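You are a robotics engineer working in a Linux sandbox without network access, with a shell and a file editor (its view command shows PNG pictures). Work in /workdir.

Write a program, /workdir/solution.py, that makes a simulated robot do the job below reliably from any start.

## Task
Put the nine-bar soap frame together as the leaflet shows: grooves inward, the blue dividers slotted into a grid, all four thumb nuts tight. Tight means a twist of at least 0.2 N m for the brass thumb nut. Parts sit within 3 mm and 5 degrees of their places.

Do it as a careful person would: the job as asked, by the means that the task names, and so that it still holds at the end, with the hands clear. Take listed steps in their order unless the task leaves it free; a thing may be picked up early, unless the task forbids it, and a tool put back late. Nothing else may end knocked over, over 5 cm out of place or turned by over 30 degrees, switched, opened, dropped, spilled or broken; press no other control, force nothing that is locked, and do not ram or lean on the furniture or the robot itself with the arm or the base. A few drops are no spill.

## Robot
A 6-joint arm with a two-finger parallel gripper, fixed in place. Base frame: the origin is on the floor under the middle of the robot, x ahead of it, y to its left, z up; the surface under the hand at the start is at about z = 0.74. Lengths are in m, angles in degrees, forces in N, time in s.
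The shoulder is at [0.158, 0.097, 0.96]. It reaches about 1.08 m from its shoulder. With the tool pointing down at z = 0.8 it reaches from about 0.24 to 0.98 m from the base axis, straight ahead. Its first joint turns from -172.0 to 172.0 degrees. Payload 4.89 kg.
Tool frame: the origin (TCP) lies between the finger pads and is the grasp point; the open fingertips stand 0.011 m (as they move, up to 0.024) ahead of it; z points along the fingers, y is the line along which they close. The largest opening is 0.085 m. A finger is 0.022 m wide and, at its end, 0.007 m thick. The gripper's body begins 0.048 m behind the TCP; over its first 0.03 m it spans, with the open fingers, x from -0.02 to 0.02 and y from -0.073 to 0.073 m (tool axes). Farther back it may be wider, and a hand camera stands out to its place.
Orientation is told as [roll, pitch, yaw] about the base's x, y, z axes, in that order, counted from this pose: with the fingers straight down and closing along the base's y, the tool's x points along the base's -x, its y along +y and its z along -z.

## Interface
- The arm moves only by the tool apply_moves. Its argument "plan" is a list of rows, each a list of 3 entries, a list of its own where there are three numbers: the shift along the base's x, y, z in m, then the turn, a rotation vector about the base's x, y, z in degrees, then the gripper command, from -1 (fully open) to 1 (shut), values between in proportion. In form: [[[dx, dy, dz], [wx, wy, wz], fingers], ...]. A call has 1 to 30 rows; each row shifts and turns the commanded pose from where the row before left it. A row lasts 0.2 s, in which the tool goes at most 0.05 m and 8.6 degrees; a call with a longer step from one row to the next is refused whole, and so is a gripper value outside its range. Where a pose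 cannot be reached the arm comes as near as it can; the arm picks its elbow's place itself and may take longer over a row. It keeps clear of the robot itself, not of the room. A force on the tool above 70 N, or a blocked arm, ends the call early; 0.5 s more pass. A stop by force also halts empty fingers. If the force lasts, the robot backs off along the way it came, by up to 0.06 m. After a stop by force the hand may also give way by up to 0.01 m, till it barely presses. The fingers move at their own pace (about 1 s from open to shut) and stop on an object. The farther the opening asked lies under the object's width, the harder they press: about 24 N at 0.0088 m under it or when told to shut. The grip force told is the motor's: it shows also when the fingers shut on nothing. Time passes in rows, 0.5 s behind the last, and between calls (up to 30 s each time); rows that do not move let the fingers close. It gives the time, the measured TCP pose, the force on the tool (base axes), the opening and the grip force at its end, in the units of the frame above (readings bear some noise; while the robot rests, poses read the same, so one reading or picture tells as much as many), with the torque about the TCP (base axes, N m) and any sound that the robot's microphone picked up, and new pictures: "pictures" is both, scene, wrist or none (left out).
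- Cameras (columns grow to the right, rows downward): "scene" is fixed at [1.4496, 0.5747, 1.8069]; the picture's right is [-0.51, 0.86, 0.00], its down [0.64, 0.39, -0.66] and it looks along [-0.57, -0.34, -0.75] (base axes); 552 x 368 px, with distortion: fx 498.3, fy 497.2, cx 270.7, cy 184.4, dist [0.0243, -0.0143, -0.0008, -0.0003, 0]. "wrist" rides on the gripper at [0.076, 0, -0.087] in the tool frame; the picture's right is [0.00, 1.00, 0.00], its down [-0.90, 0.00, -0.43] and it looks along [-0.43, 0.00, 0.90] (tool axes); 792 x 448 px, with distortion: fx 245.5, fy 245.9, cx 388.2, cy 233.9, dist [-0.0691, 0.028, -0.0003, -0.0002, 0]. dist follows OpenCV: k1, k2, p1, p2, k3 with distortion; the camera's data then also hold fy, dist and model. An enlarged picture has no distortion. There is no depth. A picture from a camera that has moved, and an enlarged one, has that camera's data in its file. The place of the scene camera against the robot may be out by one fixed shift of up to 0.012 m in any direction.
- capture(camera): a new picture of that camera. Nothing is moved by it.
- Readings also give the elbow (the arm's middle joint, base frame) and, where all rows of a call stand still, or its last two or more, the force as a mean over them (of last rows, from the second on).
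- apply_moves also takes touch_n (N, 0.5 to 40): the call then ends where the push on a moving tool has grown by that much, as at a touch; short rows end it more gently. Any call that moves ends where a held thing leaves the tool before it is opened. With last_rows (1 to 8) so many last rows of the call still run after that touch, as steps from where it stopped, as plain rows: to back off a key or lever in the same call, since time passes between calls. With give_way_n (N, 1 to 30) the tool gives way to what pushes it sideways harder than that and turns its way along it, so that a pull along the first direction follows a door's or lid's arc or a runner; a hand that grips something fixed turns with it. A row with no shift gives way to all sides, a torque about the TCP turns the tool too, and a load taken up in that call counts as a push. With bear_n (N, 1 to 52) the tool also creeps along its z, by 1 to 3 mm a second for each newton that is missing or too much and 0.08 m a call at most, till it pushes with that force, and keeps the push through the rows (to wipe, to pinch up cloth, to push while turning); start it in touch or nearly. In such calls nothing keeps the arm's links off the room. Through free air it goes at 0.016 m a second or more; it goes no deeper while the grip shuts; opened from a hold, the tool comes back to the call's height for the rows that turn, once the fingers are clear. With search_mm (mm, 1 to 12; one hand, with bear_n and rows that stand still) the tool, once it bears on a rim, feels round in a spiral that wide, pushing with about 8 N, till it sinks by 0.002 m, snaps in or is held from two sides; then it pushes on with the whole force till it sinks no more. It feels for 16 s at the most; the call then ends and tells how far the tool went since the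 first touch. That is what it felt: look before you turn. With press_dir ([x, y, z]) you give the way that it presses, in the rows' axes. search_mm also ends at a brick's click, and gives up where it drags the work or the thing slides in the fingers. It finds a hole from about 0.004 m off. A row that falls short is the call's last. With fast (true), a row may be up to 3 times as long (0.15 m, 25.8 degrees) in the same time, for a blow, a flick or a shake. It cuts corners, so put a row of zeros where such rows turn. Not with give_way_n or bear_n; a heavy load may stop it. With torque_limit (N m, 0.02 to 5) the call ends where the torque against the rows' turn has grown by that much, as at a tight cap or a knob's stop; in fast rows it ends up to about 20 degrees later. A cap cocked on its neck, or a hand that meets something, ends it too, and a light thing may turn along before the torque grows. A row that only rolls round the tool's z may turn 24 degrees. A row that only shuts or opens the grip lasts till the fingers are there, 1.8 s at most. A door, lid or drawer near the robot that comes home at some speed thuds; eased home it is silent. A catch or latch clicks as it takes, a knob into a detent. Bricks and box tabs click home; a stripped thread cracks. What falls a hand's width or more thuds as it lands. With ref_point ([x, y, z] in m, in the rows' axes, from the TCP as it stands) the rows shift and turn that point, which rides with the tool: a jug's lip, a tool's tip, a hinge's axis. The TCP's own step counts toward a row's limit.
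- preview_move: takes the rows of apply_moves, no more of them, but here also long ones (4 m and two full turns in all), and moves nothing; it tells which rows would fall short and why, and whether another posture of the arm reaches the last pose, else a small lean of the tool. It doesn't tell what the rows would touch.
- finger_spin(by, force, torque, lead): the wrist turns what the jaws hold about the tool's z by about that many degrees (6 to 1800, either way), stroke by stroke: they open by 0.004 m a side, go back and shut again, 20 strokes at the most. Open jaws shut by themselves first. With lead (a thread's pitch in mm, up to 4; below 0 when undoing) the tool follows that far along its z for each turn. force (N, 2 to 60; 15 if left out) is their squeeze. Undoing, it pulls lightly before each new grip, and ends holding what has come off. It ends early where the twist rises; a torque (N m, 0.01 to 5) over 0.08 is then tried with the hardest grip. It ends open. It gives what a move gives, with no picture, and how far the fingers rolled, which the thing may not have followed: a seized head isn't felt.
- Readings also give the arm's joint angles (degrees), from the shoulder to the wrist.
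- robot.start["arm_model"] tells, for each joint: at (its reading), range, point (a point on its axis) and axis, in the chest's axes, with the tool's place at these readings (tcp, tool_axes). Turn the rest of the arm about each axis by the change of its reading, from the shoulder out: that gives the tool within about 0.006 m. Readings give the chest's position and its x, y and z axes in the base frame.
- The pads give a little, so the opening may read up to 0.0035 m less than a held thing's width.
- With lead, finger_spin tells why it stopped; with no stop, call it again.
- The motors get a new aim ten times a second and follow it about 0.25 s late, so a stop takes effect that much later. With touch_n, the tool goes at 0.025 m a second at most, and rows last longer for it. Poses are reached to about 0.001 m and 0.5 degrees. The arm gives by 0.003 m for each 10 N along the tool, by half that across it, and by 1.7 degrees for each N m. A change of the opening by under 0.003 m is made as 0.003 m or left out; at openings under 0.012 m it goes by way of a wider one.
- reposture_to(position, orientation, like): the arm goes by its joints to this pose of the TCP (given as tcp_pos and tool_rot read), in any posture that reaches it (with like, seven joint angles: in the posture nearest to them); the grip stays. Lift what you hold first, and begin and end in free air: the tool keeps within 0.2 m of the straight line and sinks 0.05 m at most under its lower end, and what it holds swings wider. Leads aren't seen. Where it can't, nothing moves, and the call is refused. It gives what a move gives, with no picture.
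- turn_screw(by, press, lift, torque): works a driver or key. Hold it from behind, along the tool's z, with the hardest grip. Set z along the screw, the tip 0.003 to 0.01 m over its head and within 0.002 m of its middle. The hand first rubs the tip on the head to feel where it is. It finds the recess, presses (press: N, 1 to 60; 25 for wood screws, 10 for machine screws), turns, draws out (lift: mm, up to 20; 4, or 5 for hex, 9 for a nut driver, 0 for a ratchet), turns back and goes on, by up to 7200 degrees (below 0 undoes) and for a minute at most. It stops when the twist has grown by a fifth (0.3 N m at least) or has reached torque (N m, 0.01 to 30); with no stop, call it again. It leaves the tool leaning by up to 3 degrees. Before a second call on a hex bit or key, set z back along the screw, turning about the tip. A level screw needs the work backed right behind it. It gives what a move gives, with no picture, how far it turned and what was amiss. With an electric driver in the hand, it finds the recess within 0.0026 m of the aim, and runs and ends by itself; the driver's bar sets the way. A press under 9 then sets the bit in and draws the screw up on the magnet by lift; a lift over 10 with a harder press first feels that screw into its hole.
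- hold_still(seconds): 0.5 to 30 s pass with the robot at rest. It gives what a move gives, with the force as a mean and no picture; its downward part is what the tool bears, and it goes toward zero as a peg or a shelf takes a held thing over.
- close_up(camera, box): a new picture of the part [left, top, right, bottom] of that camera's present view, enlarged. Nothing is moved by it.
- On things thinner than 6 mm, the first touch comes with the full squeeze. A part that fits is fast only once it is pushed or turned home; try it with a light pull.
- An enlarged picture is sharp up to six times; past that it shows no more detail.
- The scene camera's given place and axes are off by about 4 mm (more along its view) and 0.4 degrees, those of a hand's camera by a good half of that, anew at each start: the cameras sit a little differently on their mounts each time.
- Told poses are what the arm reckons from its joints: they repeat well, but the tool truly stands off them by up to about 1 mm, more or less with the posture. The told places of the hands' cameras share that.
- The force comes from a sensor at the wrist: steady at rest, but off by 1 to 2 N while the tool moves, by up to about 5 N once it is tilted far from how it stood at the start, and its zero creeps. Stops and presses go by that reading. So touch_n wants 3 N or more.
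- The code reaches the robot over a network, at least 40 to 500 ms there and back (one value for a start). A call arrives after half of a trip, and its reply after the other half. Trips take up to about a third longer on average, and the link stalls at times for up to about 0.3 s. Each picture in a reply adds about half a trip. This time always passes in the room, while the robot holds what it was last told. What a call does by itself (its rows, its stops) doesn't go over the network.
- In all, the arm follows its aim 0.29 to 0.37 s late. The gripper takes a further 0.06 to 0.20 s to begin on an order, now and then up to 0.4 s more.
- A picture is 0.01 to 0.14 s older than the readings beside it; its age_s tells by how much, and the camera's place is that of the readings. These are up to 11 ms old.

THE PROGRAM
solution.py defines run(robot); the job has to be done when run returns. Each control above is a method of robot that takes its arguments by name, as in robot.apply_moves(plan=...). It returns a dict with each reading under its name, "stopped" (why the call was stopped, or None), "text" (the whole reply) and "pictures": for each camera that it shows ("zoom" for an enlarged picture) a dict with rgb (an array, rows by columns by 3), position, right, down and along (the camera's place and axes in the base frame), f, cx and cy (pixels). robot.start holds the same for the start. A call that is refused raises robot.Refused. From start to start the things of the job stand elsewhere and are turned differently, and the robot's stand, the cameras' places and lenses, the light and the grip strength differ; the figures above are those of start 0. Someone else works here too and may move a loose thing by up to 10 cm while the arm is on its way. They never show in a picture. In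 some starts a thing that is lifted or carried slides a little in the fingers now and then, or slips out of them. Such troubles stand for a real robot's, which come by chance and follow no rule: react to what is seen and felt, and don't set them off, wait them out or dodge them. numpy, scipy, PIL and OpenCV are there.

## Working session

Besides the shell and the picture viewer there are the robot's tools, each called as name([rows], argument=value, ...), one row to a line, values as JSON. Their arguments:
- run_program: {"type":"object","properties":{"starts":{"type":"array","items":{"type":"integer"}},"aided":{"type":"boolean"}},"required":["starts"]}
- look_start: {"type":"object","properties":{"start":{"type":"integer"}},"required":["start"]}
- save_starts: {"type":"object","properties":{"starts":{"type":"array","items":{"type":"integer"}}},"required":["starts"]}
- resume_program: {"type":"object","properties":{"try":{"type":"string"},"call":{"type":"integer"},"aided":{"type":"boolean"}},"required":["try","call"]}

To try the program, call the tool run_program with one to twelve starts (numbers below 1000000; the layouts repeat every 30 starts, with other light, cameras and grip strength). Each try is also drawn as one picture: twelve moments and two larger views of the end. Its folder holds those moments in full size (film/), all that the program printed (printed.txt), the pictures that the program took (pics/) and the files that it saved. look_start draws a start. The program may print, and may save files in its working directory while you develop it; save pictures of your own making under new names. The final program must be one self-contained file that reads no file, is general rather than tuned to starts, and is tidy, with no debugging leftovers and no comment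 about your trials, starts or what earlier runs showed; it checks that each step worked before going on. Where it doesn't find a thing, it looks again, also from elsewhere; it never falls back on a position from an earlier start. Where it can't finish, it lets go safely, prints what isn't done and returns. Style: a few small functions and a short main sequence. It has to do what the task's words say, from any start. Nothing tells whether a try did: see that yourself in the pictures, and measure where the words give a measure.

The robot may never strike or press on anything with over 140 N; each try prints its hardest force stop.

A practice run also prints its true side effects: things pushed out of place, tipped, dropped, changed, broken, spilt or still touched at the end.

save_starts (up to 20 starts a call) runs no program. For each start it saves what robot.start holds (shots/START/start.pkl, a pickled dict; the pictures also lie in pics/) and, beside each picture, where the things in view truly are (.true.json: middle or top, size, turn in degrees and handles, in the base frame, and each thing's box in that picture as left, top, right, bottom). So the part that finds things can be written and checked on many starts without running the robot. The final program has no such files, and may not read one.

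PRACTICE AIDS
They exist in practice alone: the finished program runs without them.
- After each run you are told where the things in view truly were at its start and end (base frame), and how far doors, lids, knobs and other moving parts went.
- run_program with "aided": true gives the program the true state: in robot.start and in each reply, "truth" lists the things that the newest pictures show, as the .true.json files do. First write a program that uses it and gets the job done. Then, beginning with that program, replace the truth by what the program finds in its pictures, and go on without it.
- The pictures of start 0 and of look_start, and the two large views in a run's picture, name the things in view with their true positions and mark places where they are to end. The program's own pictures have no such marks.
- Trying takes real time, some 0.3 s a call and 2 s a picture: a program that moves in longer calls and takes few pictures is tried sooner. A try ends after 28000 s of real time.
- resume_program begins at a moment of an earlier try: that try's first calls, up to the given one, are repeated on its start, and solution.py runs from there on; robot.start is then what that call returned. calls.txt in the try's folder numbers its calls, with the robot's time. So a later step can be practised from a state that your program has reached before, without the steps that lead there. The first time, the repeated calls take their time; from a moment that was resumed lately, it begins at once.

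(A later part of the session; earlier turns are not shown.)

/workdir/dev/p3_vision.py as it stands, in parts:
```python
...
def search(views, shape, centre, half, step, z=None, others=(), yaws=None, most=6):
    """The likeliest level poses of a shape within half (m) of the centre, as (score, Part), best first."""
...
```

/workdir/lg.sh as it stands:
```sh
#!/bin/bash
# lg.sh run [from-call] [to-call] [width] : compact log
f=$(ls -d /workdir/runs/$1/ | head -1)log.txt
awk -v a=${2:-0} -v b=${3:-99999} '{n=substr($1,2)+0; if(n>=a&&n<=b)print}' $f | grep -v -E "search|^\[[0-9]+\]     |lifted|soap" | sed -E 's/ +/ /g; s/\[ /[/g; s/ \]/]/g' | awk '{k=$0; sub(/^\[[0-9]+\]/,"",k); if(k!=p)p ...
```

```bash
cd /workdir; ls -la --time-style=full-iso runs/025_start*/log.txt | awk '{print $7,$9}'; for s in 0 1 2 3 4 5 6 8 9 11 12 17; do echo "== $s grip $(grep -m1 closed runs/025_start$s/log.txt | awk '{print $4}')"; grep -E "spin" runs/025_start$s/log.txt | sed -E 's/ +/ /g' | awk '{printf "%s/%s/%s%s ", $3,$4,($5=="None"?"-":$5 $6 $7), ($0~/about/?"!":"")} END{print ""}' | cut -c1-330; done; grep -A0 finger_spin runs/025_start2/replies.txt | sed -n 3,4p | cut -c1-900
```

```text
13:55:46.371087404 runs/025_start0/log.txt
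13:14:34.546997061 runs/025_start1/log.txt
13:01:19.290967995 runs/025_start11/log.txt
12:58:14.746961250 runs/025_start12/log.txt
14:16:56.779133837 runs/025_start17/log.txt
14:04:56.107107497 runs/025_start2/log.txt
13:05:11.738976491 runs/025_start3/log.txt
12:58:12.454961167 runs/025_start4/log.txt
12:56:34.118957573 runs/025_start5/log.txt
12:57:10.926958918 runs/025_start6/log.txt
12:56:04.818956502 runs/025_start8/log.txt
13:05:23.042976904 runs/025_start9/log.txt
== 0 grip 23.3

== 1 grip 24.9
1130.0/7/- 1130.0/7/- 950.0/6/- 713.0/6/- 625.0/7/- 1130.0/7/- 1130.0/7/- 750.0/7/- 600.0/7/- 950.0/6/- 1130.0/7/- 1130.0/7/- 950.0/6/- 893.0/7/- 591.0/7/- 
== 2 grip 23.9
1130.0/7/- 1130.0/7/- 893.0/7/- 950.0/6/- 950.0/6/- 1130.0/7/- 1130.0/7/- 950.0/6/- 893.0/8/- 928.0/8/- 1130.0/7/- 1130.0/7/- 950.0/6/- 950.0/6/- 1130.0/7/- 1130.0/7/- 1130.0/7/- 950.0/6/- 950.0/6/- 954.0/7/- 950.0/6/- 902.0/7/- 950.0/7/- 950.0/6/- 771.0/6/- 950.0/6/- 771.0/6/- 771.0/6/- 950.0/6/- 950.0/6/- 950.0/6/- 950.0/6/- 9
== 3 grip 26.0
1130.0/7/- 1130.0/7/- 725.0/7/- 771.0/7/- 950.0/6/- 1130.0/7/- 1130.0/7/- 950.0/7/- 771.0/7/- 950.0/6/- 
== 4 grip 37.8
950.0/6/- 950.0/6/- 275.0/4/thetwistat 950.0/6/- 950.0/6/- 274.0/4/thetwistat 1130.0/7/- 950.0/6/- 102.0/3/thetwistat 950.0/6/- 950.0/6/- 300.0/4/thetwistat 
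== 5 grip 41.9
1130.0/7/- 1051.0/8/thetwistat 1130.0/7/- 1050.0/8/thetwistat 1130.0/7/- 1071.0/8/thetwistat 1130.0/7/- 1056.0/8/thetwistat 
== 6 grip 44.9
1130.0/7/- 1057.0/8/thetwistat 1130.0/7/- 1051.0/8/thetwistat 1130.0/7/- 1051.0/8/thetwistat 1130.0/7/- 1051.0/8/thetwistat 
== 8 grip 39.5
1130.0/7/- 1051.0/8/thetwistat 1130.0/7/- 1051.0/8/thetwistat 1130.0/7/- 1051.0/8/thetwistat 1130.0/7/- 1051.0/8/thetwistat 
== 9 grip 37.8
1130.0/7/- 1051.0/8/thetwistat 
== 11 grip 31.9
1130.0/7/- 950.0/6/- 592.0/9/thetwistat 950.0/6/- 950.0/6/- 950.0/7/- 7.0/2/thetwistat 950.0/6/- 950.0/6/- 527.0/7/- 497.0/7/thetwistat 
== 12 grip 37.5
1130.0/7/- 1049.0/8/thetwistat 1130.0/7/- 1049.0/8/thetwistat 1130.0/7/- 1049.0/8/thetwistat 1130.0/7/- 1049.0/8/thetwistat 
== 17 grip 22.8
950.0/6/- 950.0/6/- 950.0/6/- 804.0/8/- 599.0/7/- 950.0/6/- 950.0/6/- 950.0/6/- 950.0/6/- 624.0/7/- 950.0/6/- 950.0/6/- 950.0/6/- 950.0/6/- 950.0/6/- 950.0/6/- 950.0/6/- 711.0/6/- 950.0/7/- 543.0/7/- 715.0/7/- 950.0/6/- 771.0/7/- 724.0/8/- 599.0/7/- 950.0/6/- 950.0/6/- 950.0/6/- 950.0/6/- 950.0/6/- 950.0/6/- 950.0/6/- 950.0/6/- 
[253] finger_spin {'by': 1800, 'force': 50, 'torque': 0.35, 'lead': 1.0} 0 cpu 53 time_s: 673.7 | tcp_pos: [0.8592, 0.1297, 0.8346] | tool_rot: [0.1, 0.4, -154.5] | ft_force: [0.4, -1.5, -0.6] | mean force: [0.22, -1.53, -0.52] | wrist_torque: [0.22, 0.07, 0.02] | grip_width: 0.0395 | gripper_force: 0.1 | joint angles: [-0.3, 51.7, 0.0, 60.4, 112.5, 89.9, 154.1] | elbow: [0.3941, 0.0049, 1.223] | chest position: [-0.0001, -0.0001, 0.9598] | chest axes: [[1.0, 0.0, 0.0], [0.0, 1.0, 0.0], [0.0, 0.0, 1.0]] | fingers rolled: 1130.0 | strokes: 7
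--
```

```bash
cd /workdir; grep -h finger_spin runs/025_start*/replies.txt | grep -v "stopped: None" | sed -E 's/.*stopped: //' | cut -c1-140 | sed -E 's/\|.*//' | sort | uniq -c | sort -rn | head; grep -n "spin" runs/025_start{4,5,6,8,11,12,3,9}/log.txt | grep -v None | cut -c1-200 | head -30
```

```text
     24 the twist at the wrist rose to the torque asked for
      1 [582] finger_spin {'by': 1800, 'force': 50, 'torque': 0.35, 'lead': 1.0} 0 cpu 154 time_s: 3977.6 
      1 [578] finger_spin {'by': 1800, 'force': 50, 'torque': 0.35, 'lead': 1.0} 0 cpu 154 time_s: 3900.0 
      1 [574] finger_spin {'by': 1800, 'force': 50, 'torque': 0.35, 'lead': 1.0} 0 cpu 154 time_s: 3822.7 
      1 [571] finger_spin {'by': 1800, 'force': 50, 'torque': 0.35, 'lead': 1.0} 0 cpu 154 time_s: 3745.4 
      1 [568] finger_spin {'by': 1800, 'force': 50, 'torque': 0.35, 'lead': 1.0} 0 cpu 154 time_s: 3670.4 
      1 [551] finger_spin {'by': 1800, 'force': 50, 'torque': 0.35, 'lead': 1.0} 0 cpu 149 time_s: 3563.3 
      1 [545] finger_spin {'by': 1800, 'force': 50, 'torque': 0.35, 'lead': 1.0} 0 cpu 149 time_s: 3482.9 
      1 [542] finger_spin {'by': 1800, 'force': 50, 'torque': 0.35, 'lead': 1.0} 0 cpu 148 time_s: 3407.5 
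      1 [539] finger_spin {'by': 1800, 'force': 50, 'torque': 0.35, 'lead': 1.0} 0 cpu 148 time_s: 3332.1 
runs/025_start4/log.txt:407:[296] spin 275.0 4 the twist at the wrist rose to the torque asked for [0.9212, 0.1356, 0.8341] [-0.1, 0.2, 10.4] 0.0385
runs/025_start4/log.txt:447:[330] spin 274.0 4 the twist at the wrist rose to the torque asked for [0.6593, 0.1356, 0.835] [0.1, 0.2, 2.9] 0.0392
runs/025_start4/log.txt:495:[374] spin 102.0 3 the twist at the wrist rose to the torque asked for [0.6589, -0.0402, 0.836] [-0.1, 0.2, -19.9] 0.0392
runs/025_start4/log.txt:547:[416] spin 300.0 4 the twist at the wrist rose to the torque asked for [0.9212, -0.0402, 0.8355] [0.1, -0.1, -17.0] 0.0385
runs/025_start5/log.txt:406:[290] spin 1051.0 8 the twist at the wrist rose to the torque asked for [0.6231, -0.1834, 0.8356] [0.4, -0.2, -64.8] 0.0385
runs/025_start5/log.txt:448:[325] spin 1050.0 8 the twist at the wrist rose to the torque asked for [0.6276, -0.0076, 0.8338] [-0.5, -0.9, -54.9] 0.0392
runs/025_start5/log.txt:492:[358] spin 1071.0 8 the twist at the wrist rose to the torque asked for [0.8849, -0.1891, 0.8333] [0.4, -0.3, -78.9] 0.0385
runs/025_start5/log.txt:536:[395] spin 1056.0 8 the twist at the wrist rose to the torque asked for [0.8895, -0.014, 0.8356] [0.2, -0.7, -53.7] 0.0392
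runs/025_start6/log.txt:380:[279] spin 1057.0 8 the twist at the wrist rose to the torque asked for [0.9333, -0.0739, 0.8344] [0.5, -0.8, -57.5] 0.0392
runs/025_start6/log.txt:423:[315] spin 1051.0 8 the twist at the wrist rose to the torque asked for [0.6726, -0.0961, 0.8353] [-0.5, -0.2, -59.0] 0.0385
runs/025_start6/log.txt:466:[354] spin 1051.0 8 the twist at the wrist rose to the torque asked for [0.6572, 0.0802, 0.8355] [0.0, -0.8, -36.3] 0.0385
runs/025_start6/log.txt:506:[384] spin 1051.0 8 the twist at the wrist rose to the torque asked for [0.9182, 0.1023, 0.8338] [-0.1, -0.5, -49.1] 0.0392
runs/025_start8/log.txt:374:[272] spin 1051.0 8 the twist at the wrist rose to the torque asked for [0.837, -0.0251, 0.8342] [-0.4, 0.1, -40.7] 0.0385
runs/025_start8/log.txt:412:[304] spin 1051.0 8 the twist at the wrist rose to the torque asked for [0.5751, -0.0275, 0.8353] [-0.2, -0.1, -58.0] 0.0385
runs/025_start8/log.txt:453:[334] spin 1051.0 8 the twist at the wrist rose to the torque asked for [0.8387, -0.2011, 0.836] [-0.6, 0.4, -67.8] 0.0392
runs/025_start8/log.txt:501:[368] spin 1051.0 8 the twist at the wrist rose to the torque asked for [0.5762, -0.2036, 0.8352] [0.3, 0.0, -84.8] 0.0392
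runs/025_start11/log.txt:391:[286] spin 592.0 9 the twist at the wrist rose to the torque asked for [0.5958, -0.135, 0.8348] [-0.2, -0.5, -49.2] 0.0387
runs/025_start11/log.txt:436:[328] spin 7.0 2 the twist at the wrist rose to the torque asked for [0.8576, -0.1329, 0.8353] [0.0, 0.0, 47.6] 0.0385
runs/025_start11/log.txt:481:[364] spin 497.0 7 the twist at the wrist rose to the torque asked for [0.5944, 0.0409, 0.836] [0.0, 0.3, 94.1] 0.0385
runs/025_start12/log.txt:413:[311] spin 1049.0 8 the twist at the wrist rose to the torque asked for [0.8586, -0.05, 0.8329] [0.3, -0.8, -47.8] 0.0383
runs/025_start12/log.txt:456:[348] spin 1049.0 8 the twist at the wrist rose to the torque asked for [0.855, 0.1256, 0.8358] [0.4, -0.1, -53.5] 0.0383
runs/025_start12/log.txt:500:[388] spin 1049.0 8 the twist at the wrist rose to the torque asked for [0.5927, 0.1201, 0.8358] [0.3, -0.6, -54.9] 0.0383
runs/025_start12/log.txt:542:[421] spin 1049.0 8 the twist at the wrist rose to the torque asked for [0.5964, -0.0558, 0.8353] [0.3, -0.7, -59.1] 0.0383
runs/025_start9/log.txt:598:[490] spin 1051.0 8 the twist at the wrist rose to the torque asked for [0.6782, -0.195, 0.8349] [0.2, 0.9, -61.8] 0.0382
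```

```bash
cd /workdir; for d in runs/023_start*; do g=$(grep -m1 -oE "gripper_force: [1-9][0-9]\.[0-9]" $d/replies.txt); echo "$d $g"; grep "finger_spin" $d/replies.txt | sed -E 's/^\[([0-9]+)\] finger_spin (\{[^}]*\}).*fingers rolled: ([0-9.]+) \| strokes: ([0-9]+)/\1 \3 \4/' | cut -c1-110 | head -7 | tr '\n' ';' | cut -c1-420; echo; done; grep -h -m1 "too hard" runs/023_start*/replies.txt | cut -c1-900 | head -2
```

```text
runs/023_start0 gripper_force: 24.0

runs/023_start1 gripper_force: 24.1

runs/023_start10 gripper_force: 25.8
239 1130.0 7;243 1047.0 8 | stopped: the twist at the wrist rose to the torque asked for;244 60.0 1;268 1130.0 7;271 1048.0 8 | stopped: the twist at the wrist rose to the torque asked for;272 60.0 1;296 1130.0 7;

runs/023_start12 gripper_force: 38.2

runs/023_start16 gripper_force: 21.6
259 1130.0 7;262 1130.0 7;265 770.0 7;268 771.0 9;271 508.0 7 | stopped: the twist at the wrist rose to the torque asked for;272 60.0 1;293 1130.0 7;

runs/023_start18 gripper_force: 35.1

runs/023_start2 gripper_force: 23.7
257 22.0 2 | stopped: it turns too hard, or the strokes slip, at about 0.07 N m;259 1014.0 8;261 263.0 4 | stopped: it turns too hard, or the strokes slip, at about 0.10 N m;263 950.0 8;266 829.0 9 | stopped: it turns too hard, or the strokes slip, at about 0.10 N m;312 1130.0 7;315 1150.0 8;

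runs/023_start27 gripper_force: 34.4

runs/023_start3 gripper_force: 25.7

runs/023_start6 gripper_force: 44.9

runs/023_start7 gripper_force: 25.4
251 1130.0 7;254 1047.0 8 | stopped: the twist at the wrist rose to the torque asked for;255 60.0 1;276 1130.0 7;281 1103.0 8;286 0.0 2 | stopped: the twist at the wrist rose to the torque asked for;287 60.0 1;

runs/023_start9 gripper_force: 37.1

[339] finger_spin {'by': 1800, 'force': 15, 'torque': 0.3, 'lead': 1.0} 0 cpu 65 time_s: 1546.8 | tcp_pos: [0.5387, -0.2877, 0.8353] | tool_rot: [-0.2, -0.5, -136.2] | ft_force: [0.2, -0.2, 0.1] | mean force: [0.22, -0.14, 0.22] | wrist_torque: [0.02, 0.04, 0.01] | grip_width: 0.0395 | gripper_force: 0.1 | joint angles: [-44.7, 22.6, 0.0, 111.8, 134.1, 90.5, 91.5] | elbow: [0.1809, -0.1101, 1.352] | chest position: [-0.0003, -0.0001, 0.9599] | chest axes: [[1.0, 0.0, 0.0], [0.0, 1.0, 0.0], [0.0, 0.0, 1.0]] | fingers rolled: 305.0 | strokes: 5 | stopped: it turns too hard, or the strokes slip, at about 0.27 N m
[257] finger_spin {'by': 1800, 'force': 15, 'torque': 0.3, 'lead': 1.0} 0 cpu 68 time_s: 586.6 | tcp_pos: [0.8592, 0.1301, 0.8417] | tool_rot: [-0.7, 0.1, 42.5] | ft_force: [-0.4, -0.9, -0.6] | mean force: [-0.33, -0.92, -0.61] | wrist_torque: [0.13, -0.04, 0.01] | grip_width: 0.0127 | gripper_force: 0.0 | joint angles: [-0.1, 51.4, 0.0, 59.8, 111.6, 90.6, -42.6] | elbow: [0.3919, 0.006, 1.2248] | chest position: [-0.0002, -0.0001, 0.9599] | chest axes: [[1.0, 0.0, 0.0], [0.0, 1.0, 0.0], [0.0, 0.0, 1.0]] | fingers rolled: 22.0 | strokes: 2 | stopped: it turns too hard, or the strokes slip, at about 0.07 N m
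```

```bash
cd /workdir; ./lg.sh 025_start0 195 330 190 | grep -v -E "settle|frame \[" | head -90
```

```text
[197] check long wall [0.99 0.96] [-0.2 -0.36 -0.42 -1.14 -0.01 -0.06] [-0.25 -0.65 -0.19 -0.59]
[197] check long wall [0.99 0.92] [-0.73 -0.08 0.04 -0.44 -0.03 -0.15] [0.04 -0.11 0.19 0.03]
[197] check end wall [1. 1.] [-0.38 -0.61 -0.76 0.58 0.14 -0.39] [-0.63 -0.48 -1.03 -0.88]
[197] check end wall [1. 1.] [-0.05 -1.41 -1.37 -0.25 0.11 -0.41] [-1.17 -1.24 -1.49 -1.56]
[197] check long divider [1. 1.] [-2.04 -0.48 -0.47 -0.17 -0.04 -0.09] [-0.53 -0.54 -0.39 -0.4]
[197] check long divider [1. 1.] [1.5 0.42 -0.67 -0.22 0.06 -0.06] [-0.56 -0.57 -0.77 -0.78]
[199] approach short divider (0, 0, 0) room 11 cost 0 1.0 [418.7 88.2 812.] yaw 86.05 [0.28 0.64 0.] 0.0 w 3
[204] approach short divider (0, 0, 0) room 11 cost 0 1.0 [418.8 87.8 812.] yaw 86.05 [0.09 -0.34 0.] 0.0 w 3
[205] TRUE held short divider strip top [0. -0. -7.] tilt 0 tool [-0.1, 0.2, 86.1] z [0.748, 0.812]
[205] closed 0.0027 19.8 [-0.7, 0.3, 0.7] [-0.03, -0.09, 0.0]
[206] TRUE held short divider strip top [0. -1. 12.] tilt 0 tool [-0.1, 0.2, 86.1] z [0.794, 0.858]
[207] grip 1.0 [0.27 -0.32 -10.15 0. -0. 0.09] now [0.16 -0.32 2.85] width 2.7
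[208] TRUE held short divider strip top [-0. 0. 16.] tilt 1 tool [-0.2, 0.9, -93.2] z [0.861, 0.926]
[210] TRUE held short divider strip top [-0. -0. 16.] tilt 1 tool [-0.2, 0.9, -93.2] z [0.827, 0.893]
[211] grip 1.0 [0.12 -0.12 -3.96 -0. -0. -0.05] now [0.02 -0.44 6.8] width 2.7
[212] TRUE held short divider strip top [-0. -0. 16.] tilt 1 tool [-0.2, 0.9, -93.2] z [0.819, 0.885]
[213] TRUE held short divider strip top [-0. 1. 16.] tilt 0 tool [0.0, 0.5, -93.5] z [0.82, 0.884]
[214] TRUE held short divider strip top [-0. 1. 21.] tilt 0 tool [0.0, 0.4, -93.4] z [0.815, 0.879]
[215] TRUE held short divider strip top [-0. -0. 21.] tilt 0 tool [-0.1, 0.4, -93.4] z [0.815, 0.879]
[216] TRUE held short divider strip top [-0. 0. 21.] tilt 0 tool [0.0, 0.5, -93.4] z [0.816, 0.88]
[217] TRUE held short divider strip top [-1. 0. 21.] tilt 0 tool [0.3, 0.3, -93.4] z [0.815, 0.879]
[218] TRUE held short divider strip top [-0. 1. 21.] tilt 0 tool [-0.1, 0.1, -93.4] z [0.815, 0.879]
[219] TRUE held short divider strip top [-0. -0. 21.] tilt 0 tool [-0.1, 0.1, -93.4] z [0.815, 0.879]
[220] TRUE held short divider strip top [-0. 0. 21.] tilt 0 tool [-0.1, 0.1, -93.4] z [0.781, 0.846]
[220] descend 33.3 of 34.0 None [-0.4, 0.2, 0.6] [-0.02, -0.03, 0.02] [-0.13 0.46 33.3 -0. 0. 0.]
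[221] TRUE held short divider strip top [0. 0. 21.] tilt 1 tool [-0.1, 0.2, -93.4] z [0.756, 0.82]
[221] descend 25.6 of 30.7 stopped in row 14: [-1.0, 0.4, 1.6] [0.0, -0.12, 0.0] [-0.54 0.07 25.6 -0. 0.1 -0.]
[222] TRUE held short divider strip top [0. 0. 21.] tilt 1 tool [-0.1, 0.2, -93.4] z [0.756, 0.82]
[222] descend 0.0 of 19.1 stopped in row 5: [-0.7, 0.3, 0.8] [-0.01, -0.07, 0.0] [0.01 0.1 -0. -0. -0. 0.]
[223] TRUE held short divider strip top [0. -0. 21.] tilt 0 tool [-0.1, 0.1, -93.4] z [0.845, 0.909]
[224] TRUE held short divider strip top [0. 0. 22.] tilt 0 tool [0.2, 0.1, -3.4] z [0.861, 0.926]
[225] TRUE held short divider strip top [0. 0. 21.] tilt 0 tool [0.2, 0.1, -3.4] z [0.817, 0.881]
[226] TRUE held short divider strip top [-0. -0. 21.] tilt 0 tool [0.2, 0.2, -3.4] z [0.806, 0.87]
[226] descend 55.3 of 85.0 stopped in row 11: [-1.2, 0.4, 0.3] [-0.03, -0.18, 0.02] [0.41 -0.02 55.3 0. 0.1 0.]
[226] levelled [-0.36 -0.8 21.16]
[227] TRUE held short divider strip top [-0. -0. 21.] tilt 0 tool [0.2, 0.2, -3.4] z [0.806, 0.87]
[227] grip 0.94 [0.01 1.3 19.62 0.05 0. 0.17] now [-0.31 0.57 1.55] width 2.0
[228] TRUE held short divider strip top [-0. 0. 21.] tilt 0 tool [0.2, 0.3, -93.6] z [0.855, 0.919]
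[230] TRUE held short divider strip top [-0. 0. 21.] tilt 0 tool [0.2, 0.3, -93.6] z [0.822, 0.886]
[231] TRUE held short divider strip top [-0. 0. 21.] tilt 0 tool [0.2, 0.3, -93.6] z [0.822, 0.887]
[231] grip 0.93 [-0.04 -1.08 -2.85 -0. 0. -0.25] now [-0.29 -0.52 4.4] width 2.0
[232] TRUE held short divider strip top [-0. 1. 22.] tilt 0 tool [0.2, 0.3, -93.1] z [0.813, 0.877]
[233] TRUE held short divider strip top [-1. 1. 21.] tilt 0 tool [0.2, 0.1, -93.5] z [0.813, 0.877]
[234] TRUE held short divider strip top [-1. 0. 21.] tilt 0 tool [0.2, 0.1, -93.5] z [0.813, 0.877]
[235] TRUE held short divider strip top [-0. 0. 21.] tilt 0 tool [0.2, 0.1, -93.5] z [0.813, 0.877]
[237] TRUE held short divider strip top [-0. 0. 22.] tilt 0 tool [0.2, 0.1, -93.5] z [0.813, 0.877]
[238] TRUE held short divider strip top [-0. 0. 22.] tilt 0 tool [0.2, 0.2, -93.5] z [0.792, 0.856]
[239] TRUE held short divider strip top [0. 1. 21.] tilt 1 tool [0.2, 0.1, -93.5] z [0.779, 0.843]
[239] descend 34.9 of 34.0 None [-0.7, -0.1, 0.3] [0.04, -0.08, 0.01] [-0.57 -0.29 34.9 -0. -0. -0.]
[240] TRUE held short divider strip top [0. -0. 21.] tilt 1 tool [0.2, 0.1, -93.5] z [0.756, 0.82]
[240] descend 22.7 of 29.1 stopped in row 12: [-1.1, 0.3, 1.8] [-0.03, -0.15, 0.0] [-0.1 0.53 22.7 -0. -0. -0.]
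[241] TRUE held short divider strip top [0. -0. 21.] tilt 1 tool [0.2, 0.1, -93.5] z [0.756, 0.82]
[241] descend 0.0 of 20.4 stopped in row 5: [-1.0, 0.5, 2.2] [-0.05, -0.13, 0.01] [0.01 0.1 0. -0. -0. -0.]
[242] TRUE held short divider strip top [0. 0. 21.] tilt 1 tool [0.2, 0.1, -93.5] z [0.845, 0.909]
[243] TRUE held short divider strip top [0. -1. 22.] tilt 1 tool [-0.1, 0.1, -3.4] z [0.859, 0.923]
[244] TRUE held short divider strip top [-0. -0. 21.] tilt 1 tool [-0.1, 0.1, -3.4] z [0.814, 0.878]
[245] TRUE held short divider strip top [-0. -1. 21.] tilt 1 tool [-0.1, 0.1, -3.4] z [0.806, 0.87]
[245] descend 53.3 of 85.0 stopped in row 10: [0.1, 0.7, 1.1] [-0.1, 0.0, 0.0] [0.09 -0.12 53.3 -0. 0. -0.]
[245] levelled [-0.96 -0.48 21.28]
[246] TRUE held short divider strip top [-0. -1. 21.] tilt 1 tool [-0.1, 0.1, -3.4] z [0.806, 0.87]
[246] grip 0.98 [-0.51 -0.03 13.23 -0. 0.01 -0.15] now [-0.43 -0.55 8.06] width 2.0
[247] TRUE held short divider strip top [0. 0. 22.] tilt 1 tool [-0.3, 0.2, -93.2] z [0.861, 0.926]
[249] TRUE held short divider strip top [-0. 0. 22.] tilt 0 tool [0.2, 0.0, -93.2] z [0.828, 0.892]
[250] grip 0.94 [-0.11 -0.14 4.05 -0. 0. -0.05] now [-0.31 -0.7 4.01] width 2.0
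[251] TRUE held short divider strip top [-0. 0. 22.] tilt 0 tool [0.2, 0.0, -93.2] z [0.812, 0.877]
[252] TRUE held short divider strip top [-0. 1. 22.] tilt 0 tool [0.1, 0.0, -93.5] z [0.812, 0.876]
[253] TRUE held short divider strip top [-0. 0. 21.] tilt 1 tool [-0.1, 0.2, -93.5] z [0.813, 0.877]
[254] TRUE held short divider strip top [-0. 1. 21.] tilt 1 tool [-0.2, 0.2, -93.5] z [0.812, 0.877]
[255] TRUE held short divider strip top [-0. 1. 21.] tilt 1 tool [-0.3, 0.2, -93.5] z [0.813, 0.877]
[256] TRUE held short divider strip top [-0. 0. 21.] tilt 1 tool [-0.2, 0.1, -93.5] z [0.813, 0.877]
[257] TRUE held short divider strip top [0. 1. 21.] tilt 0 tool [-0.2, 0.1, -93.5] z [0.791, 0.856]
[258] TRUE held short divider strip top [0. 0. 22.] tilt 0 tool [-0.2, 0.1, -93.5] z [0.778, 0.842]
[258] descend 34.3 of 34.0 None [-0.8, 0.4, 0.7] [-0.05, -0.11, 0.0] [-0.36 0.14 34.3 0. 0. 0.]
[259] TRUE held short divider strip top [-0. -0. 22.] tilt 1 tool [-0.2, 0.1, -93.5] z [0.756, 0.82]
[259] descend 22.0 of 29.7 stopped in row 12: [-0.6, 0.1, 1.4] [0.0, -0.07, 0.02] [0.09 0.47 22. 0. 0. 0.]
[260] TRUE held short divider strip top [-0. -0. 22.] tilt 1 tool [-0.2, 0.1, -93.5] z [0.756, 0.82]
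[260] descend 0.0 of 21.7 stopped in row 4: [-0.4, 0.1, 1.3] [0.0, -0.05, 0.02] [-0. 0. 0. 0. 0. 0.]
[261] TRUE held short divider strip top [0. 0. 22.] tilt 1 tool [-0.2, 0.1, -93.5] z [0.844, 0.908]
[262] TRUE held short divider strip top [0. -0. 21.] tilt 0 tool [0.2, 0.2, -2.9] z [0.858, 0.923]
[263] TRUE held short divider strip top [0. -0. 21.] tilt 0 tool [0.2, 0.2, -2.9] z [0.814, 0.878]
[264] TRUE held short divider strip top [-1. -0. 22.] tilt 0 tool [0.2, 0.2, -2.9] z [0.806, 0.87]
[264] descend 52.5 of 85.0 stopped in row 9: [-0.6, 0.7, 1.4] [-0.09, -0.08, 0.01] [-0.18 -0.08 52.5 0. -0. -0.]
[264] levelled [-0.9 -0.95 21.55]
[265] TRUE held short divider strip top [-1. -0. 22.] tilt 0 tool [0.2, 0.2, -2.9] z [0.806, 0.87]
[265] grip 1.0 [-0.55 0.65 5.76 0.02 0.01 0.24] now [-0.33 -0.28 15.8] width 2.0
[266] TRUE held short divider strip top [-0. 1. 21.] tilt 1 tool [-0.2, -0.1, -93.5] z [0.868, 0.933]
[268] TRUE held short divider strip top [-0. -1. 22.] tilt 4 tool [-0.1, -0.1, -93.5] z [0.835, 0.9]
[269] grip 0.84 [-0.12 -1.41 4.46 -0.03 0. 0.42] now [-0.2 -1.67 11.33] width 1.5
[270] TRUE held short divider strip top [-0. -2. 22.] tilt 4 tool [-0.1, -0.1, -94.0] z [0.819, 0.884]
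[271] TRUE held short divider strip top [-0. -2. 21.] tilt 4 tool [-0.3, 0.2, -94.0] z [0.82, 0.884]
```

```bash
cd /workdir; cat > carries.py <<'E'
import sys,re,glob
for d in sorted(glob.glob(f'runs/{sys.argv[1]}_start*'),key=lambda d:int(d.split('start')[1])):
    T={int(m[1]):float(m[2]) for m in re.finditer(r'^\[(\d+)\].*?time_s: ([\d.]+)',open(d+'/replies.txt').read(),re.M)}
    out=[];cur=None
    for l in open(d+'/log.txt'):
        n=int(l[1:l.index(']')]) if l.startswith('[') else 0
        m=re.search(r'TRUE held (.*?) top \[\s*(\S+)\s+(\S+)\s+(\S+?)\s*\] tilt (\d+)',l)
        if ' closed ' in l:
            cur=[last[0] if last else '?',T.get(n,0),last[1] if last else 0,[],None]; out.append(cur)
        if m:
            last=(''.join(w[0] for w in m[1].split()),float(m[4]))
            if cur and cur[4] is None and cur[0]==last[0] and abs(last[1]-cur[2])>=3 and T.get(n,0)-cur[1]<200 and '[%d]'%n and n not in ():
                cur[3].append('%+d@%ds'%(last[1]-cur[2],T.get(n,0)-cur[1])); cur[2]=last[1]
        if 'approach' in l and cur: cur[4]=cur[4] or 'x'; last=None
        if 'left the tool' in l and 'STOP' in l and cur: cur[3].append('OUT@%ds'%(T.get(n,0)-cur[1]))
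        if 'TROUBLE' in l and 'no longer in the hand' in l and cur: cur[3].append('LOST@%ds'%(T.get(n,0)-cur[1]))
    print(d.split('_')[1],' '.join(c[0]+('('+' '.join(c[3][:6])+')' if c[3] else '') for c in out)[:420])
E
python3 carries.py 025
```

```text
start0 lw lw lw(+3@8s +3@25s) ew ew lds(+5@13s) lds(+7@7s) sds(+19@2s +4@9s +5@16s OUT@262s) sds(OUT@1s LOST@1s) sds(-3@-885s -3@-885s +3@-885s -3@-885s +3@-885s -3@-885s)
start1 lw ? lw ew ew ew(+6@9s) lds lds sds sds btn btn btn btn(OUT@9s) btn
start2 lw lw(+6@7s) ew ew lds lds(+6@6s) sds(+6@25s) sds btn btn btn btn(OUT@1s LOST@1s) btn
start3 lw(OUT@5s) lw lw lw lw lw ew ew lds(+6@7s) lds sds sds(OUT@2s LOST@2s) sds(+14@9s) btn btn btn
start4 lw lw lw lw ew ew lds lds sds sds btn btn btn btn
start5 lw lw lw(+4@5s) ew ew ew ew lds(+4@7s) lds sds sds btn btn btn btn
start6 lw lw ew ew lds lds(+5@8s +4@28s) sds sds btn btn btn btn
start8 lw lw ew ew lds lds sds(+5@9s) sds btn btn btn btn
start9 lw(+6@8s) lw lw ew ew lds lds(+7@7s) sds sds(+3@2s) btn btn btn(OUT@5s) btn(OUT@4s) btn(OUT@19s) btn btn ? btn btn btn btn btn(OUT@5s) btn ?
start11 lw lw ew ew lds lds sds sds btn btn btn
start12 lw lw lw ew ew lds lds sds sds btn btn btn btn
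start17 lw lw ew ew ew(+3@6s) lds(OUT@4s) lds lds sds sds btn btn btn btn
```

```bash
cd /workdir; ./lg.sh 025_start9 440 700 200 | grep -v -E "settle|frame \[|check " | head -120
```

```text
[440] approach thumb nut (0, 0, -45) room 9 cost 145 0.32 [739.4 -248.2 740.] yaw -180.00 [0.01 2.26 0.] 0.0 w 26
[442] TROUBLE the thumb nut is no longer where it was seen
[454] outline 7 [1.38 0.13 -0.09 -3.06 -26.26]
[454] stray nut [0.74 -0.25 0.75] [0.83 0.98]
[460] outline 14 [0.52 -0.12 2.46 -99.04 142.55]
[460] stray nut [0.74 -0.25 0.75] [0.78 1.]
[460] found thumb nut [739.61 -250.36 748.] [-0. -180. -0.] 
[462] approach thumb nut (0, 0, 0) room 2 cost 50 1.0 [645.7 52. 756.] yaw 0.00 [0.17 0.19 -0.] 0.0 w 26
[465] approach thumb nut (0, 0, 0) room 2 cost 50 1.0 [645.5 51.9 756.] yaw 0.00 [-0.25 -0.07 -0.] 0.0 w 26
[466] TRUE held brass thumb nut top [0. -0. 10.] tilt 0 tool [-0.1, -0.1, 117.4] z [0.74, 0.756]
[466] closed 0.0261 38.0 [-0.6, -0.3, 0.9] [0.05, -0.09, -0.02]
[467] TRUE held brass thumb nut top [0. -0. 10.] tilt 0 tool [-0.1, -0.1, 117.4] z [0.805, 0.821]
[468] grip 1.0 [-0.04 0.13 0.14 -0.02 -0. 0.] now [0.04 0.13 9.96] width 26.1
[469] TRUE held brass thumb nut top [-0. -1. 10.] tilt 0 tool [0.0, -0.2, -29.6] z [0.841, 0.857]
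[470] TRUE held brass thumb nut top [-0. 0. 9.] tilt 0 tool [0.0, -0.2, -29.6] z [0.841, 0.857]
[471] TRUE held brass thumb nut top [0. -0. 10.] tilt 0 tool [0.0, -0.2, -29.6] z [0.841, 0.857]
[472] TRUE held brass thumb nut top [-0. -1. 10.] tilt 0 tool [0.0, -0.2, -29.6] z [0.869, 0.885]
[474] TRUE held brass thumb nut top [-1. -0. 10.] tilt 0 tool [0.0, -0.2, -29.6] z [0.835, 0.852]
[475] TRUE held brass thumb nut top [-1. -0. 9.] tilt 0 tool [0.0, -0.2, -29.6] z [0.835, 0.852]
[475] grip 1.0 [-0.03 -0.05 0.16 -0.04 0.02 0.] now [0.04 0.07 9.8] width 25.7
[476] TRUE held brass thumb nut top [-0. -1. 10.] tilt 0 tool [0.0, -0.2, -29.6] z [0.823, 0.839]
[477] TRUE held brass thumb nut top [-1. -0. 10.] tilt 0 tool [0.0, -0.2, -29.6] z [0.823, 0.839]
[478] TRUE held brass thumb nut top [0. -0. 10.] tilt 0 tool [0.1, -0.2, -29.6] z [0.812, 0.828]
[478] descend 10.7 of 12.5 stopped in row 13: [0.5, -0.6, -0.8] [0.07, -0.08, -0.02] [-0.42 0.61 10.7 -0.1 0. -0.]
[479] TRUE new brass thumb nut [0.678, -0.195, 0.82] -130.0 tilt 0 [0.812, 0.828]
[482] on stud 1.0 [0.41 -0.04 6.4 -0.39 0.24 -0.]
[487] TRUE new brass thumb nut [0.678, -0.195, 0.817] 180.0 tilt 0 [0.809, 0.825]
[487] spin 1130.0 7 None [0.678, -0.1953, 0.8387] [-0.7, -0.1, 175.4] 0.0386
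[490] TRUE new brass thumb nut [0.678, -0.195, 0.814] -165.0 tilt 0 [0.806, 0.822]
[490] spin 1051.0 8 the twist at the wrist rose to the torque asked for [0.6782, -0.195, 0.8349] [0.2, 0.9, -61.8] 0.0382
[494] approach thumb nut (0, 0, -30) room 9 cost 145 0.71 [740.1 -250. 740.] yaw -180.00 [0.45 0.35 0.] 0.0 w 26
[497] approach thumb nut (0, 0, -30) room 9 cost 145 0.85 [739.9 -250.5 740.] yaw -180.00 [-0.17 -0.45 0.] 0.0 w 26
[498] TRUE held brass thumb nut top [6. -0. 12.] tilt 180 tool [0.0, -30.1, 52.8] z [0.74, 0.756]
[498] closed 0.0257 37.7 [0.1, -1.2, -0.3] [0.19, -0.03, 0.04]
[499] TRUE held brass thumb nut top [5. 0. 12.] tilt 180 tool [0.0, -30.1, 52.8] z [0.805, 0.821]
[499] set down thumb nut 175 [684.81 -327.4 756.4] [127.28 -0. 127.28] [241, 242, 246, 175, 242, 347, 347, 347, 347, 347]
[500] TRUE held brass thumb nut top [5. 0. 13.] tilt 118 tool [-0.3, 31.6, -106.4] z [0.84, 0.874]
[501] TRUE held brass thumb nut top [5. 1. 13.] tilt 90 tool [-0.3, 59.7, 180.0] z [0.761, 0.79]
[502] TRUE held brass thumb nut top [4. 0. 13.] tilt 90 tool [-0.2, 59.7, -180.0] z [0.741, 0.77]
[502] descend 20.4 of 30.0 stopped in row 25: [0.9, -1.9, 1.9] [0.06, 0.23, 0.15] [-17.76 -0.55 10.04 -0.1 -0. 0.]
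[502] early -0.3
[503] TRUE new brass thumb nut [0.667, -0.328, 0.748] -105.0 tilt 0 [0.74, 0.756]
[506] approach thumb nut (-8, 0, -35) room 9 cost 47 1 [694.1 -327.4 753.] yaw 0.00 [0. 0. 0.] 0.0 w 26
[512] approach thumb nut (-8, 0, -35) room 9 cost 47 1 [694.1 -327.4 753.] yaw 0.00 [0. 0. 0.] 0.0 w 26
[513] closed 0.0 30.8 [-0.6, 0.6, 1.6] [-0.05, -0.21, 0.01]
[516] TROUBLE the fingers did not get hold of the thumb nut
[528] outline 8 [0.73 1.08 4.24 10.15 -16.09]
[528] stray nut [0.67 -0.33 0.75] [1. 0.99]
[534] outline 11 [0.15 0.36 0.92 8.08 -5.37]
[534] stray nut [0.66 -0.33 0.75] [1. 1.]
[534] found thumb nut [664.76 -327.19 748.] [-0. 0. -0.] 
[536] approach thumb nut (0, 0, 0) room 9 cost 2 1.0 [664.9 -327.4 756.] yaw 0.00 [0.12 -0.19 -0.] 0.0 w 26
[539] approach thumb nut (0, 0, 0) room 9 cost 2 1.0 [665.1 -327.2 756.] yaw 0.00 [0.23 0.22 -0.] 0.0 w 26
[540] TRUE held brass thumb nut top [0. -0. 9.] tilt 0 tool [0.2, 0.2, 25.5] z [0.74, 0.756]
[540] closed 0.0254 37.7 [-0.1, -0.7, 0.7] [0.11, -0.02, -0.02]
[541] TRUE held brass thumb nut top [-0. -0. 9.] tilt 0 tool [0.2, 0.2, 25.5] z [0.805, 0.821]
[542] grip 1.0 [-0.03 0.11 1.1 -0.02 -0. -0.] now [-0.11 0.11 9.2] width 25.4
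[543] TRUE held brass thumb nut top [-1. -0. 9.] tilt 0 tool [0.1, 0.3, -14.7] z [0.841, 0.857]
[544] TRUE held brass thumb nut top [-0. -0. 10.] tilt 0 tool [0.1, 0.3, -14.7] z [0.84, 0.857]
[545] TRUE held brass thumb nut top [-1. 0. 9.] tilt 0 tool [0.1, 0.3, -14.7] z [0.841, 0.857]
[546] TRUE held brass thumb nut top [-0. -0. 9.] tilt 0 tool [0.1, 0.3, -14.7] z [0.869, 0.885]
[548] TRUE held brass thumb nut top [-0. -0. 9.] tilt 0 tool [0.1, 0.3, -14.7] z [0.836, 0.852]
[549] grip 1.0 [-0.05 0.01 0.07 -0.02 0. 0.] now [-0.05 0.1 9.13] width 25.4
[550] TRUE held brass thumb nut top [-0. -0. 9.] tilt 0 tool [0.1, 0.3, -14.7] z [0.823, 0.839]
[551] TRUE held brass thumb nut top [-0. -0. 9.] tilt 0 tool [0.1, 0.3, -14.7] z [0.824, 0.84]
[552] TRUE held brass thumb nut top [0. 0. 9.] tilt 0 tool [0.1, 0.3, -14.7] z [0.823, 0.839]
[553] TRUE held brass thumb nut top [-1. -1. 9.] tilt 0 tool [0.1, 0.3, -14.7] z [0.823, 0.839]
[554] TRUE held brass thumb nut top [-0. 0. 10.] tilt 0 tool [0.1, 0.3, -14.7] z [0.823, 0.839]
[555] TRUE held brass thumb nut top [-0. 0. 9.] tilt 0 tool [0.1, 0.3, -14.7] z [0.823, 0.839]
[556] TRUE held brass thumb nut top [-1. 0. 9.] tilt 0 tool [0.1, 0.3, -14.7] z [0.818, 0.834]
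[556] descend 5.4 of 12.5 stopped in row 8: [-0.2, -0.4, 0.6] [0.04, -0.04, -0.04] [0.31 0.11 5.4 -0. 0. 0.]
[557] TRUE held brass thumb nut top [-0. 0. 9.] tilt 0 tool [0.1, 0.3, -14.7] z [0.905, 0.921]
[557] set down thumb nut 3 [684.81 -327.4 748.] [-0. -0. -120.] [3, 3, 3, 3, 3, 3, 3, 3, 3, 3]
[558] TRUE held brass thumb nut top [-1. -0. 9.] tilt 0 tool [0.2, 0.3, -135.1] z [0.76, 0.776]
[559] TRUE held brass thumb nut top [-1. 0. 9.] tilt 0 tool [0.2, 0.3, -135.1] z [0.74, 0.756]
[559] descend 20.1 of 30.0 stopped in row 24: [-0.1, -0.6, 0.8] [0.09, 0.03, -0.01] [-0.39 -0.64 20.1 0. 0. -0.]
[559] early 0.2
[563] approach thumb nut (0, 0, 0) room 9 cost 2 1.0 [685. -327.5 756.] yaw -120.00 [0.14 -0.14 0.] -0.0 w 26
[566] approach thumb nut (0, 0, 0) room 9 cost 2 1.0 [684.9 -327.4 756.] yaw -120.00 [-0.02 0.09 -0.] -0.0 w 26
[567] TRUE held brass thumb nut top [0. -0. 9.] tilt 0 tool [0.0, 0.0, -0.2] z [0.74, 0.756]
[567] closed 0.0257 37.8 [0.2, -0.3, 0.9] [0.04, 0.05, -0.02]
[568] TRUE held brass thumb nut top [-0. -0. 9.] tilt 0 tool [0.0, -0.1, -0.2] z [0.806, 0.822]
[569] grip 1.0 [-0.04 0.08 1.19 -0.02 -0. -0.] now [0.42 0.08 8.81] width 25.7
[570] TRUE held brass thumb nut top [0. -0. 9.] tilt 0 tool [0.3, -0.1, -14.9] z [0.84, 0.856]
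[571] TRUE held brass thumb nut top [-0. -1. 9.] tilt 0 tool [-0.1, -0.1, -14.8] z [0.84, 0.856]
[573] TRUE held brass thumb nut top [0. 0. 9.] tilt 0 tool [-0.1, -0.1, -14.8] z [0.868, 0.884]
[575] TRUE held brass thumb nut top [-0. -1. 10.] tilt 0 tool [-0.1, -0.1, -14.8] z [0.834, 0.851]
[576] TRUE held brass thumb nut top [-0. -1. 9.] tilt 0 tool [-0.1, -0.1, -14.8] z [0.834, 0.851]
[576] grip 1.0 [-0.03 -0.02 0.05 -0.02 0. 0.] now [0.45 0.06 8.76] width 25.7
[577] TRUE held brass thumb nut top [-0. -0. 9.] tilt 0 tool [-0.1, -0.1, -14.8] z [0.823, 0.839]
[578] TRUE held brass thumb nut top [1. -0. 9.] tilt 0 tool [-0.1, -0.2, -14.8] z [0.823, 0.839]
[579] TRUE held brass thumb nut top [0. -0. 9.] tilt 0 tool [0.0, -0.2, -14.8] z [0.823, 0.839]
[580] TRUE held brass thumb nut top [0. -1. 9.] tilt 0 tool [-0.1, -0.4, -14.8] z [0.816, 0.832]
[580] descend 7.0 of 12.5 stopped in row 17: [2.8, -2.4, 0.4] [0.01, -0.03, -0.02] [-0.6 0.37 7. 0.1 -0.2 0.]
[581] TRUE held brass thumb nut top [-0. -0. 9.] tilt 0 tool [0.0, -0.2, -14.8] z [0.904, 0.92]
[581] set down thumb nut 8 [684.81 -327.4 748.] [0. 0. 60.] [8, 8, 8, 8, 8, 8, 8, 8, 8, 8]
[582] TRUE held brass thumb nut top [1. -0. 9.] tilt 0 tool [0.2, 0.2, 45.1] z [0.759, 0.775]
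[583] TRUE held brass thumb nut top [1. -0. 9.] tilt 0 tool [0.2, 0.2, 45.1] z [0.74, 0.756]
[583] descend 19.0 of 30.0 stopped in row 23: [-0.3, -0.4, 1.1] [0.07, 0.0, 0.0] [0.08 -0.35 19. -0. -0. 0.]
[583] early 0.3
[587] approach thumb nut (0, 0, 0) room 9 cost 1 1.0 [683.3 -326.6 756.] yaw 60.00 [-1.5 0.81 -0.] -0.0 w 26
[593] approach thumb nut (0, 0, 0) room 9 cost 1 1.0 [683.1 -326.5 756.] yaw 60.00 [-0.19 0.1 -0.] -0.0 w 26
[594] TRUE held brass thumb nut top [0. -0. 9.] tilt 1 tool [0.0, 0.0, -0.1] z [0.74, 0.756]
[594] closed 0.0254 37.5 [0.1, -0.3, 0.7] [0.07, 0.04, -0.04]
[595] TRUE held brass thumb nut top [-0. -0. 10.] tilt 1 tool [0.0, 0.0, -0.1] z [0.805, 0.822]
[596] TRUE held brass thumb nut top [-0. -0. 10.] tilt 1 tool [0.0, 0.0, -0.1] z [0.805, 0.821]
[596] grip 1.0 [-0.05 0.12 1.19 -0.05 -0. -0.] now [0.13 0.12 9.21] width 25.4
[597] TRUE held brass thumb nut top [0. -0. 9.] tilt 1 tool [0.1, 0.2, -14.9] z [0.84, 0.856]
[598] TRUE held brass thumb nut top [-0. -0. 10.] tilt 1 tool [0.1, 0.2, -14.9] z [0.84, 0.856]
[599] TRUE held brass thumb nut top [-0. -1. 10.] tilt 0 tool [0.1, 0.2, -14.9] z [0.84, 0.857]
[600] TRUE held brass thumb nut top [-0. -1. 9.] tilt 0 tool [0.1, 0.2, -14.9] z [0.868, 0.884]
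[602] TRUE held brass thumb nut top [-0. -1. 10.] tilt 0 tool [0.1, 0.2, -14.9] z [0.835, 0.852]
[603] grip 1.0 [-0.05 -0.01 0.08 -0.04 0.01 0.] now [0.17 0.09 9.14] width 25.4
[604] TRUE held brass thumb nut top [-0. -1. 9.] tilt 0 tool [0.1, 0.1, -14.9] z [0.823, 0.839]
[605] TRUE held brass thumb nut top [-0. 0. 9.] tilt 0 tool [0.1, 0.2, -15.0] z [0.824, 0.84]
[606] TRUE held brass thumb nut top [0. -0. 9.] tilt 0 tool [0.1, 0.1, -15.0] z [0.823, 0.84]
[607] TRUE held brass thumb nut top [0. -0. 10.] tilt 0 tool [0.0, 0.1, -14.8] z [0.823, 0.84]
[608] TRUE held brass thumb nut top [0. -0. 10.] tilt 0 tool [0.0, 0.1, -14.8] z [0.823, 0.839]
[609] TRUE held brass thumb nut top [-0. -0. 9.] tilt 0 tool [0.0, 0.1, -14.9] z [0.823, 0.839]
[610] TRUE held brass thumb nut top [0. 0. 9.] tilt 0 tool [0.0, 0.1, -14.9] z [0.818, 0.834]
```

```bash
cd /workdir; F='settle|frame \[|check |TRUE held|grip |early'; echo 11; grep -E "search thumb" runs/025_start11/log.txt | cut -c1-330; ./lg.sh 025_start11 150 420 170 | grep -E "moved|found|stray|outline|TROUBLE|approach thumb" | head -24; echo 3; ./lg.sh 025_start3 405 510 190 | grep -v -E "$F" | head -40
```

```text
11
[14] search thumb nut [(1.85, '[490.1  81.1 756. ] yaw -0.00'), (1.85, '[820.5 116.7 756. ] yaw 0.00'), (1.84, '[903.2 122.1 756. ] yaw -0.00'), (1.73, '[439.2  59.6 756. ] yaw 0.00'), (0.5, '[1134.7   86.7  756. ] yaw -0.00')]
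[173] TROUBLE the short divider is no longer where it was seen
[185] stray short divider 1.2 None
[208] TROUBLE no short divider is to be seen within reach
[220] stray short divider 1.47 (array([0.46, -0.08, 0.78]), array([-0.29, 0.27, 95.01]))
[226] stray short divider 1.87 (array([0.46, -0.08, 0.78]), array([-0.17, 0.17, 94.78]))
[226] found short divider [456.49 -81.79 779.61] [-0.17 0.17 94.78] 
[250] approach thumb nut (0, 0, 0) room 9 cost 1 1.0 [903.1 122.7 756.] yaw -0.00 [-0.04 0.54 -0.] -0.0 w 26
[253] approach thumb nut (0, 0, 0) room 9 cost 1 1.0 [903. 122.8 756.] yaw 0.00 [-0.11 0.09 -0.] 0.0 w 26
[290] approach thumb nut (0, 0, 0) room 9 cost 1 1.0 [820.3 117.4 756.] yaw 0.00 [-0.2 0.62 -0.] -0.0 w 26
[293] approach thumb nut (0, 0, 0) room 9 cost 1 1.0 [820.1 117.5 756.] yaw 0.00 [-0.2 0.04 -0.] 0.0 w 26
[332] approach thumb nut (0, 0, 0) room 2 cost 49 1.0 [438.6 59.3 756.] yaw 0.00 [-0.41 -0.04 -0.] 0.0 w 26
[336] approach thumb nut (0, 0, 0) room 2 cost 49 1.0 [438.8 59.2 756.] yaw 0.00 [0.18 -0.12 0.] 0.0 w 26
[366] TROUBLE no thumb nut is to be seen within reach
[372] TROUBLE no thumb nut is to be seen within reach
[378] TROUBLE no thumb nut is to be seen within reach
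[384] TROUBLE no thumb nut is to be seen within reach
[390] TROUBLE no thumb nut is to be seen within reach
[396] TROUBLE no thumb nut is to be seen within reach
[402] TROUBLE no thumb nut is to be seen within reach
[408] TROUBLE no thumb nut is to be seen within reach
3
[405] spin 725.0 7 None [0.8703, 0.1359, 0.8354] [0.3, -0.1, -50.0] 0.0384
[408] spin 771.0 7 None [0.8708, 0.136, 0.8351] [0.1, 0.4, -155.1] 0.0393
[411] spin 950.0 6 None [0.8709, 0.1363, 0.8351] [0.0, -0.4, -154.1] 0.0389
[413] TROUBLE a thumb nut does not get tight
[421] approach thumb nut (0, 0, 0) room 9 cost 1 1.0 [832.4 196. 756.] yaw 0.00 [0.06 -0.17 -0.] 0.0 w 26
[424] approach thumb nut (0, 0, 0) room 9 cost 1 1.0 [832.3 195.7 756.] yaw 0.00 [-0.07 -0.26 -0.] 0.0 w 26
[425] closed 0.0256 25.6 [-0.5, 0.5, 1.3] [-0.1, -0.08, 0.01]
[438] descend 10.9 of 12.5 stopped in row 13: [-1.1, 0.1, -1.2] [-0.09, -0.14, 0.0] [0.1 0. 10.9 -0.1 0. 0.]
[439] TRUE new brass thumb nut [0.609, 0.135, 0.82] -125.0 tilt 0 [0.812, 0.828]
[442] on stud 1.0 [0.4 0.04 4.87 0.14 -0.02 0.]
[445] TRUE new brass thumb nut [0.609, 0.135, 0.817] -171.0 tilt 0 [0.809, 0.825]
[445] spin 1130.0 7 None [0.6087, 0.1354, 0.8391] [-0.6, -0.2, -155.1] 0.0384
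[450] TRUE new brass thumb nut [0.609, 0.135, 0.814] -151.0 tilt 0 [0.806, 0.822]
[450] spin 1130.0 7 None [0.6085, 0.1356, 0.8344] [-0.1, -0.3, -154.3] 0.0393
[455] spin 950.0 7 None [0.6083, 0.1362, 0.8351] [-0.2, 0.4, -154.4] 0.038
[458] spin 771.0 7 None [0.6085, 0.1357, 0.8345] [0.0, 0.1, -155.2] 0.0389
[461] spin 950.0 6 None [0.609, 0.1359, 0.834] [-0.2, -0.3, -152.9] 0.0389
[463] TROUBLE a thumb nut does not get tight
[471] approach thumb nut (-8, 0, 5) room 11 cost 29 1.0 [977.5 58.9 758.2] yaw 3.33 [4.36 -1.02 0.] 0.0 w 26
[475] approach thumb nut (-8, 0, 5) room 11 cost 29 1.0 [978.3 58.6 758.2] yaw 3.33 [0.76 -0.31 0.] 0.0 w 26
[476] closed 0.0256 25.3 [-0.5, 0.7, 1.0] [-0.11, -0.08, -0.01]
[477] TROUBLE there is no room to set the thumb nut down
[483] TROUBLE there is no room to set the thumb nut down
[489] TROUBLE there is no room to set the thumb nut down
[495] TROUBLE there is no room to set the thumb nut down
[501] TROUBLE there is no room to set the thumb nut down
[507] TROUBLE there is no room to set the thumb nut down
```

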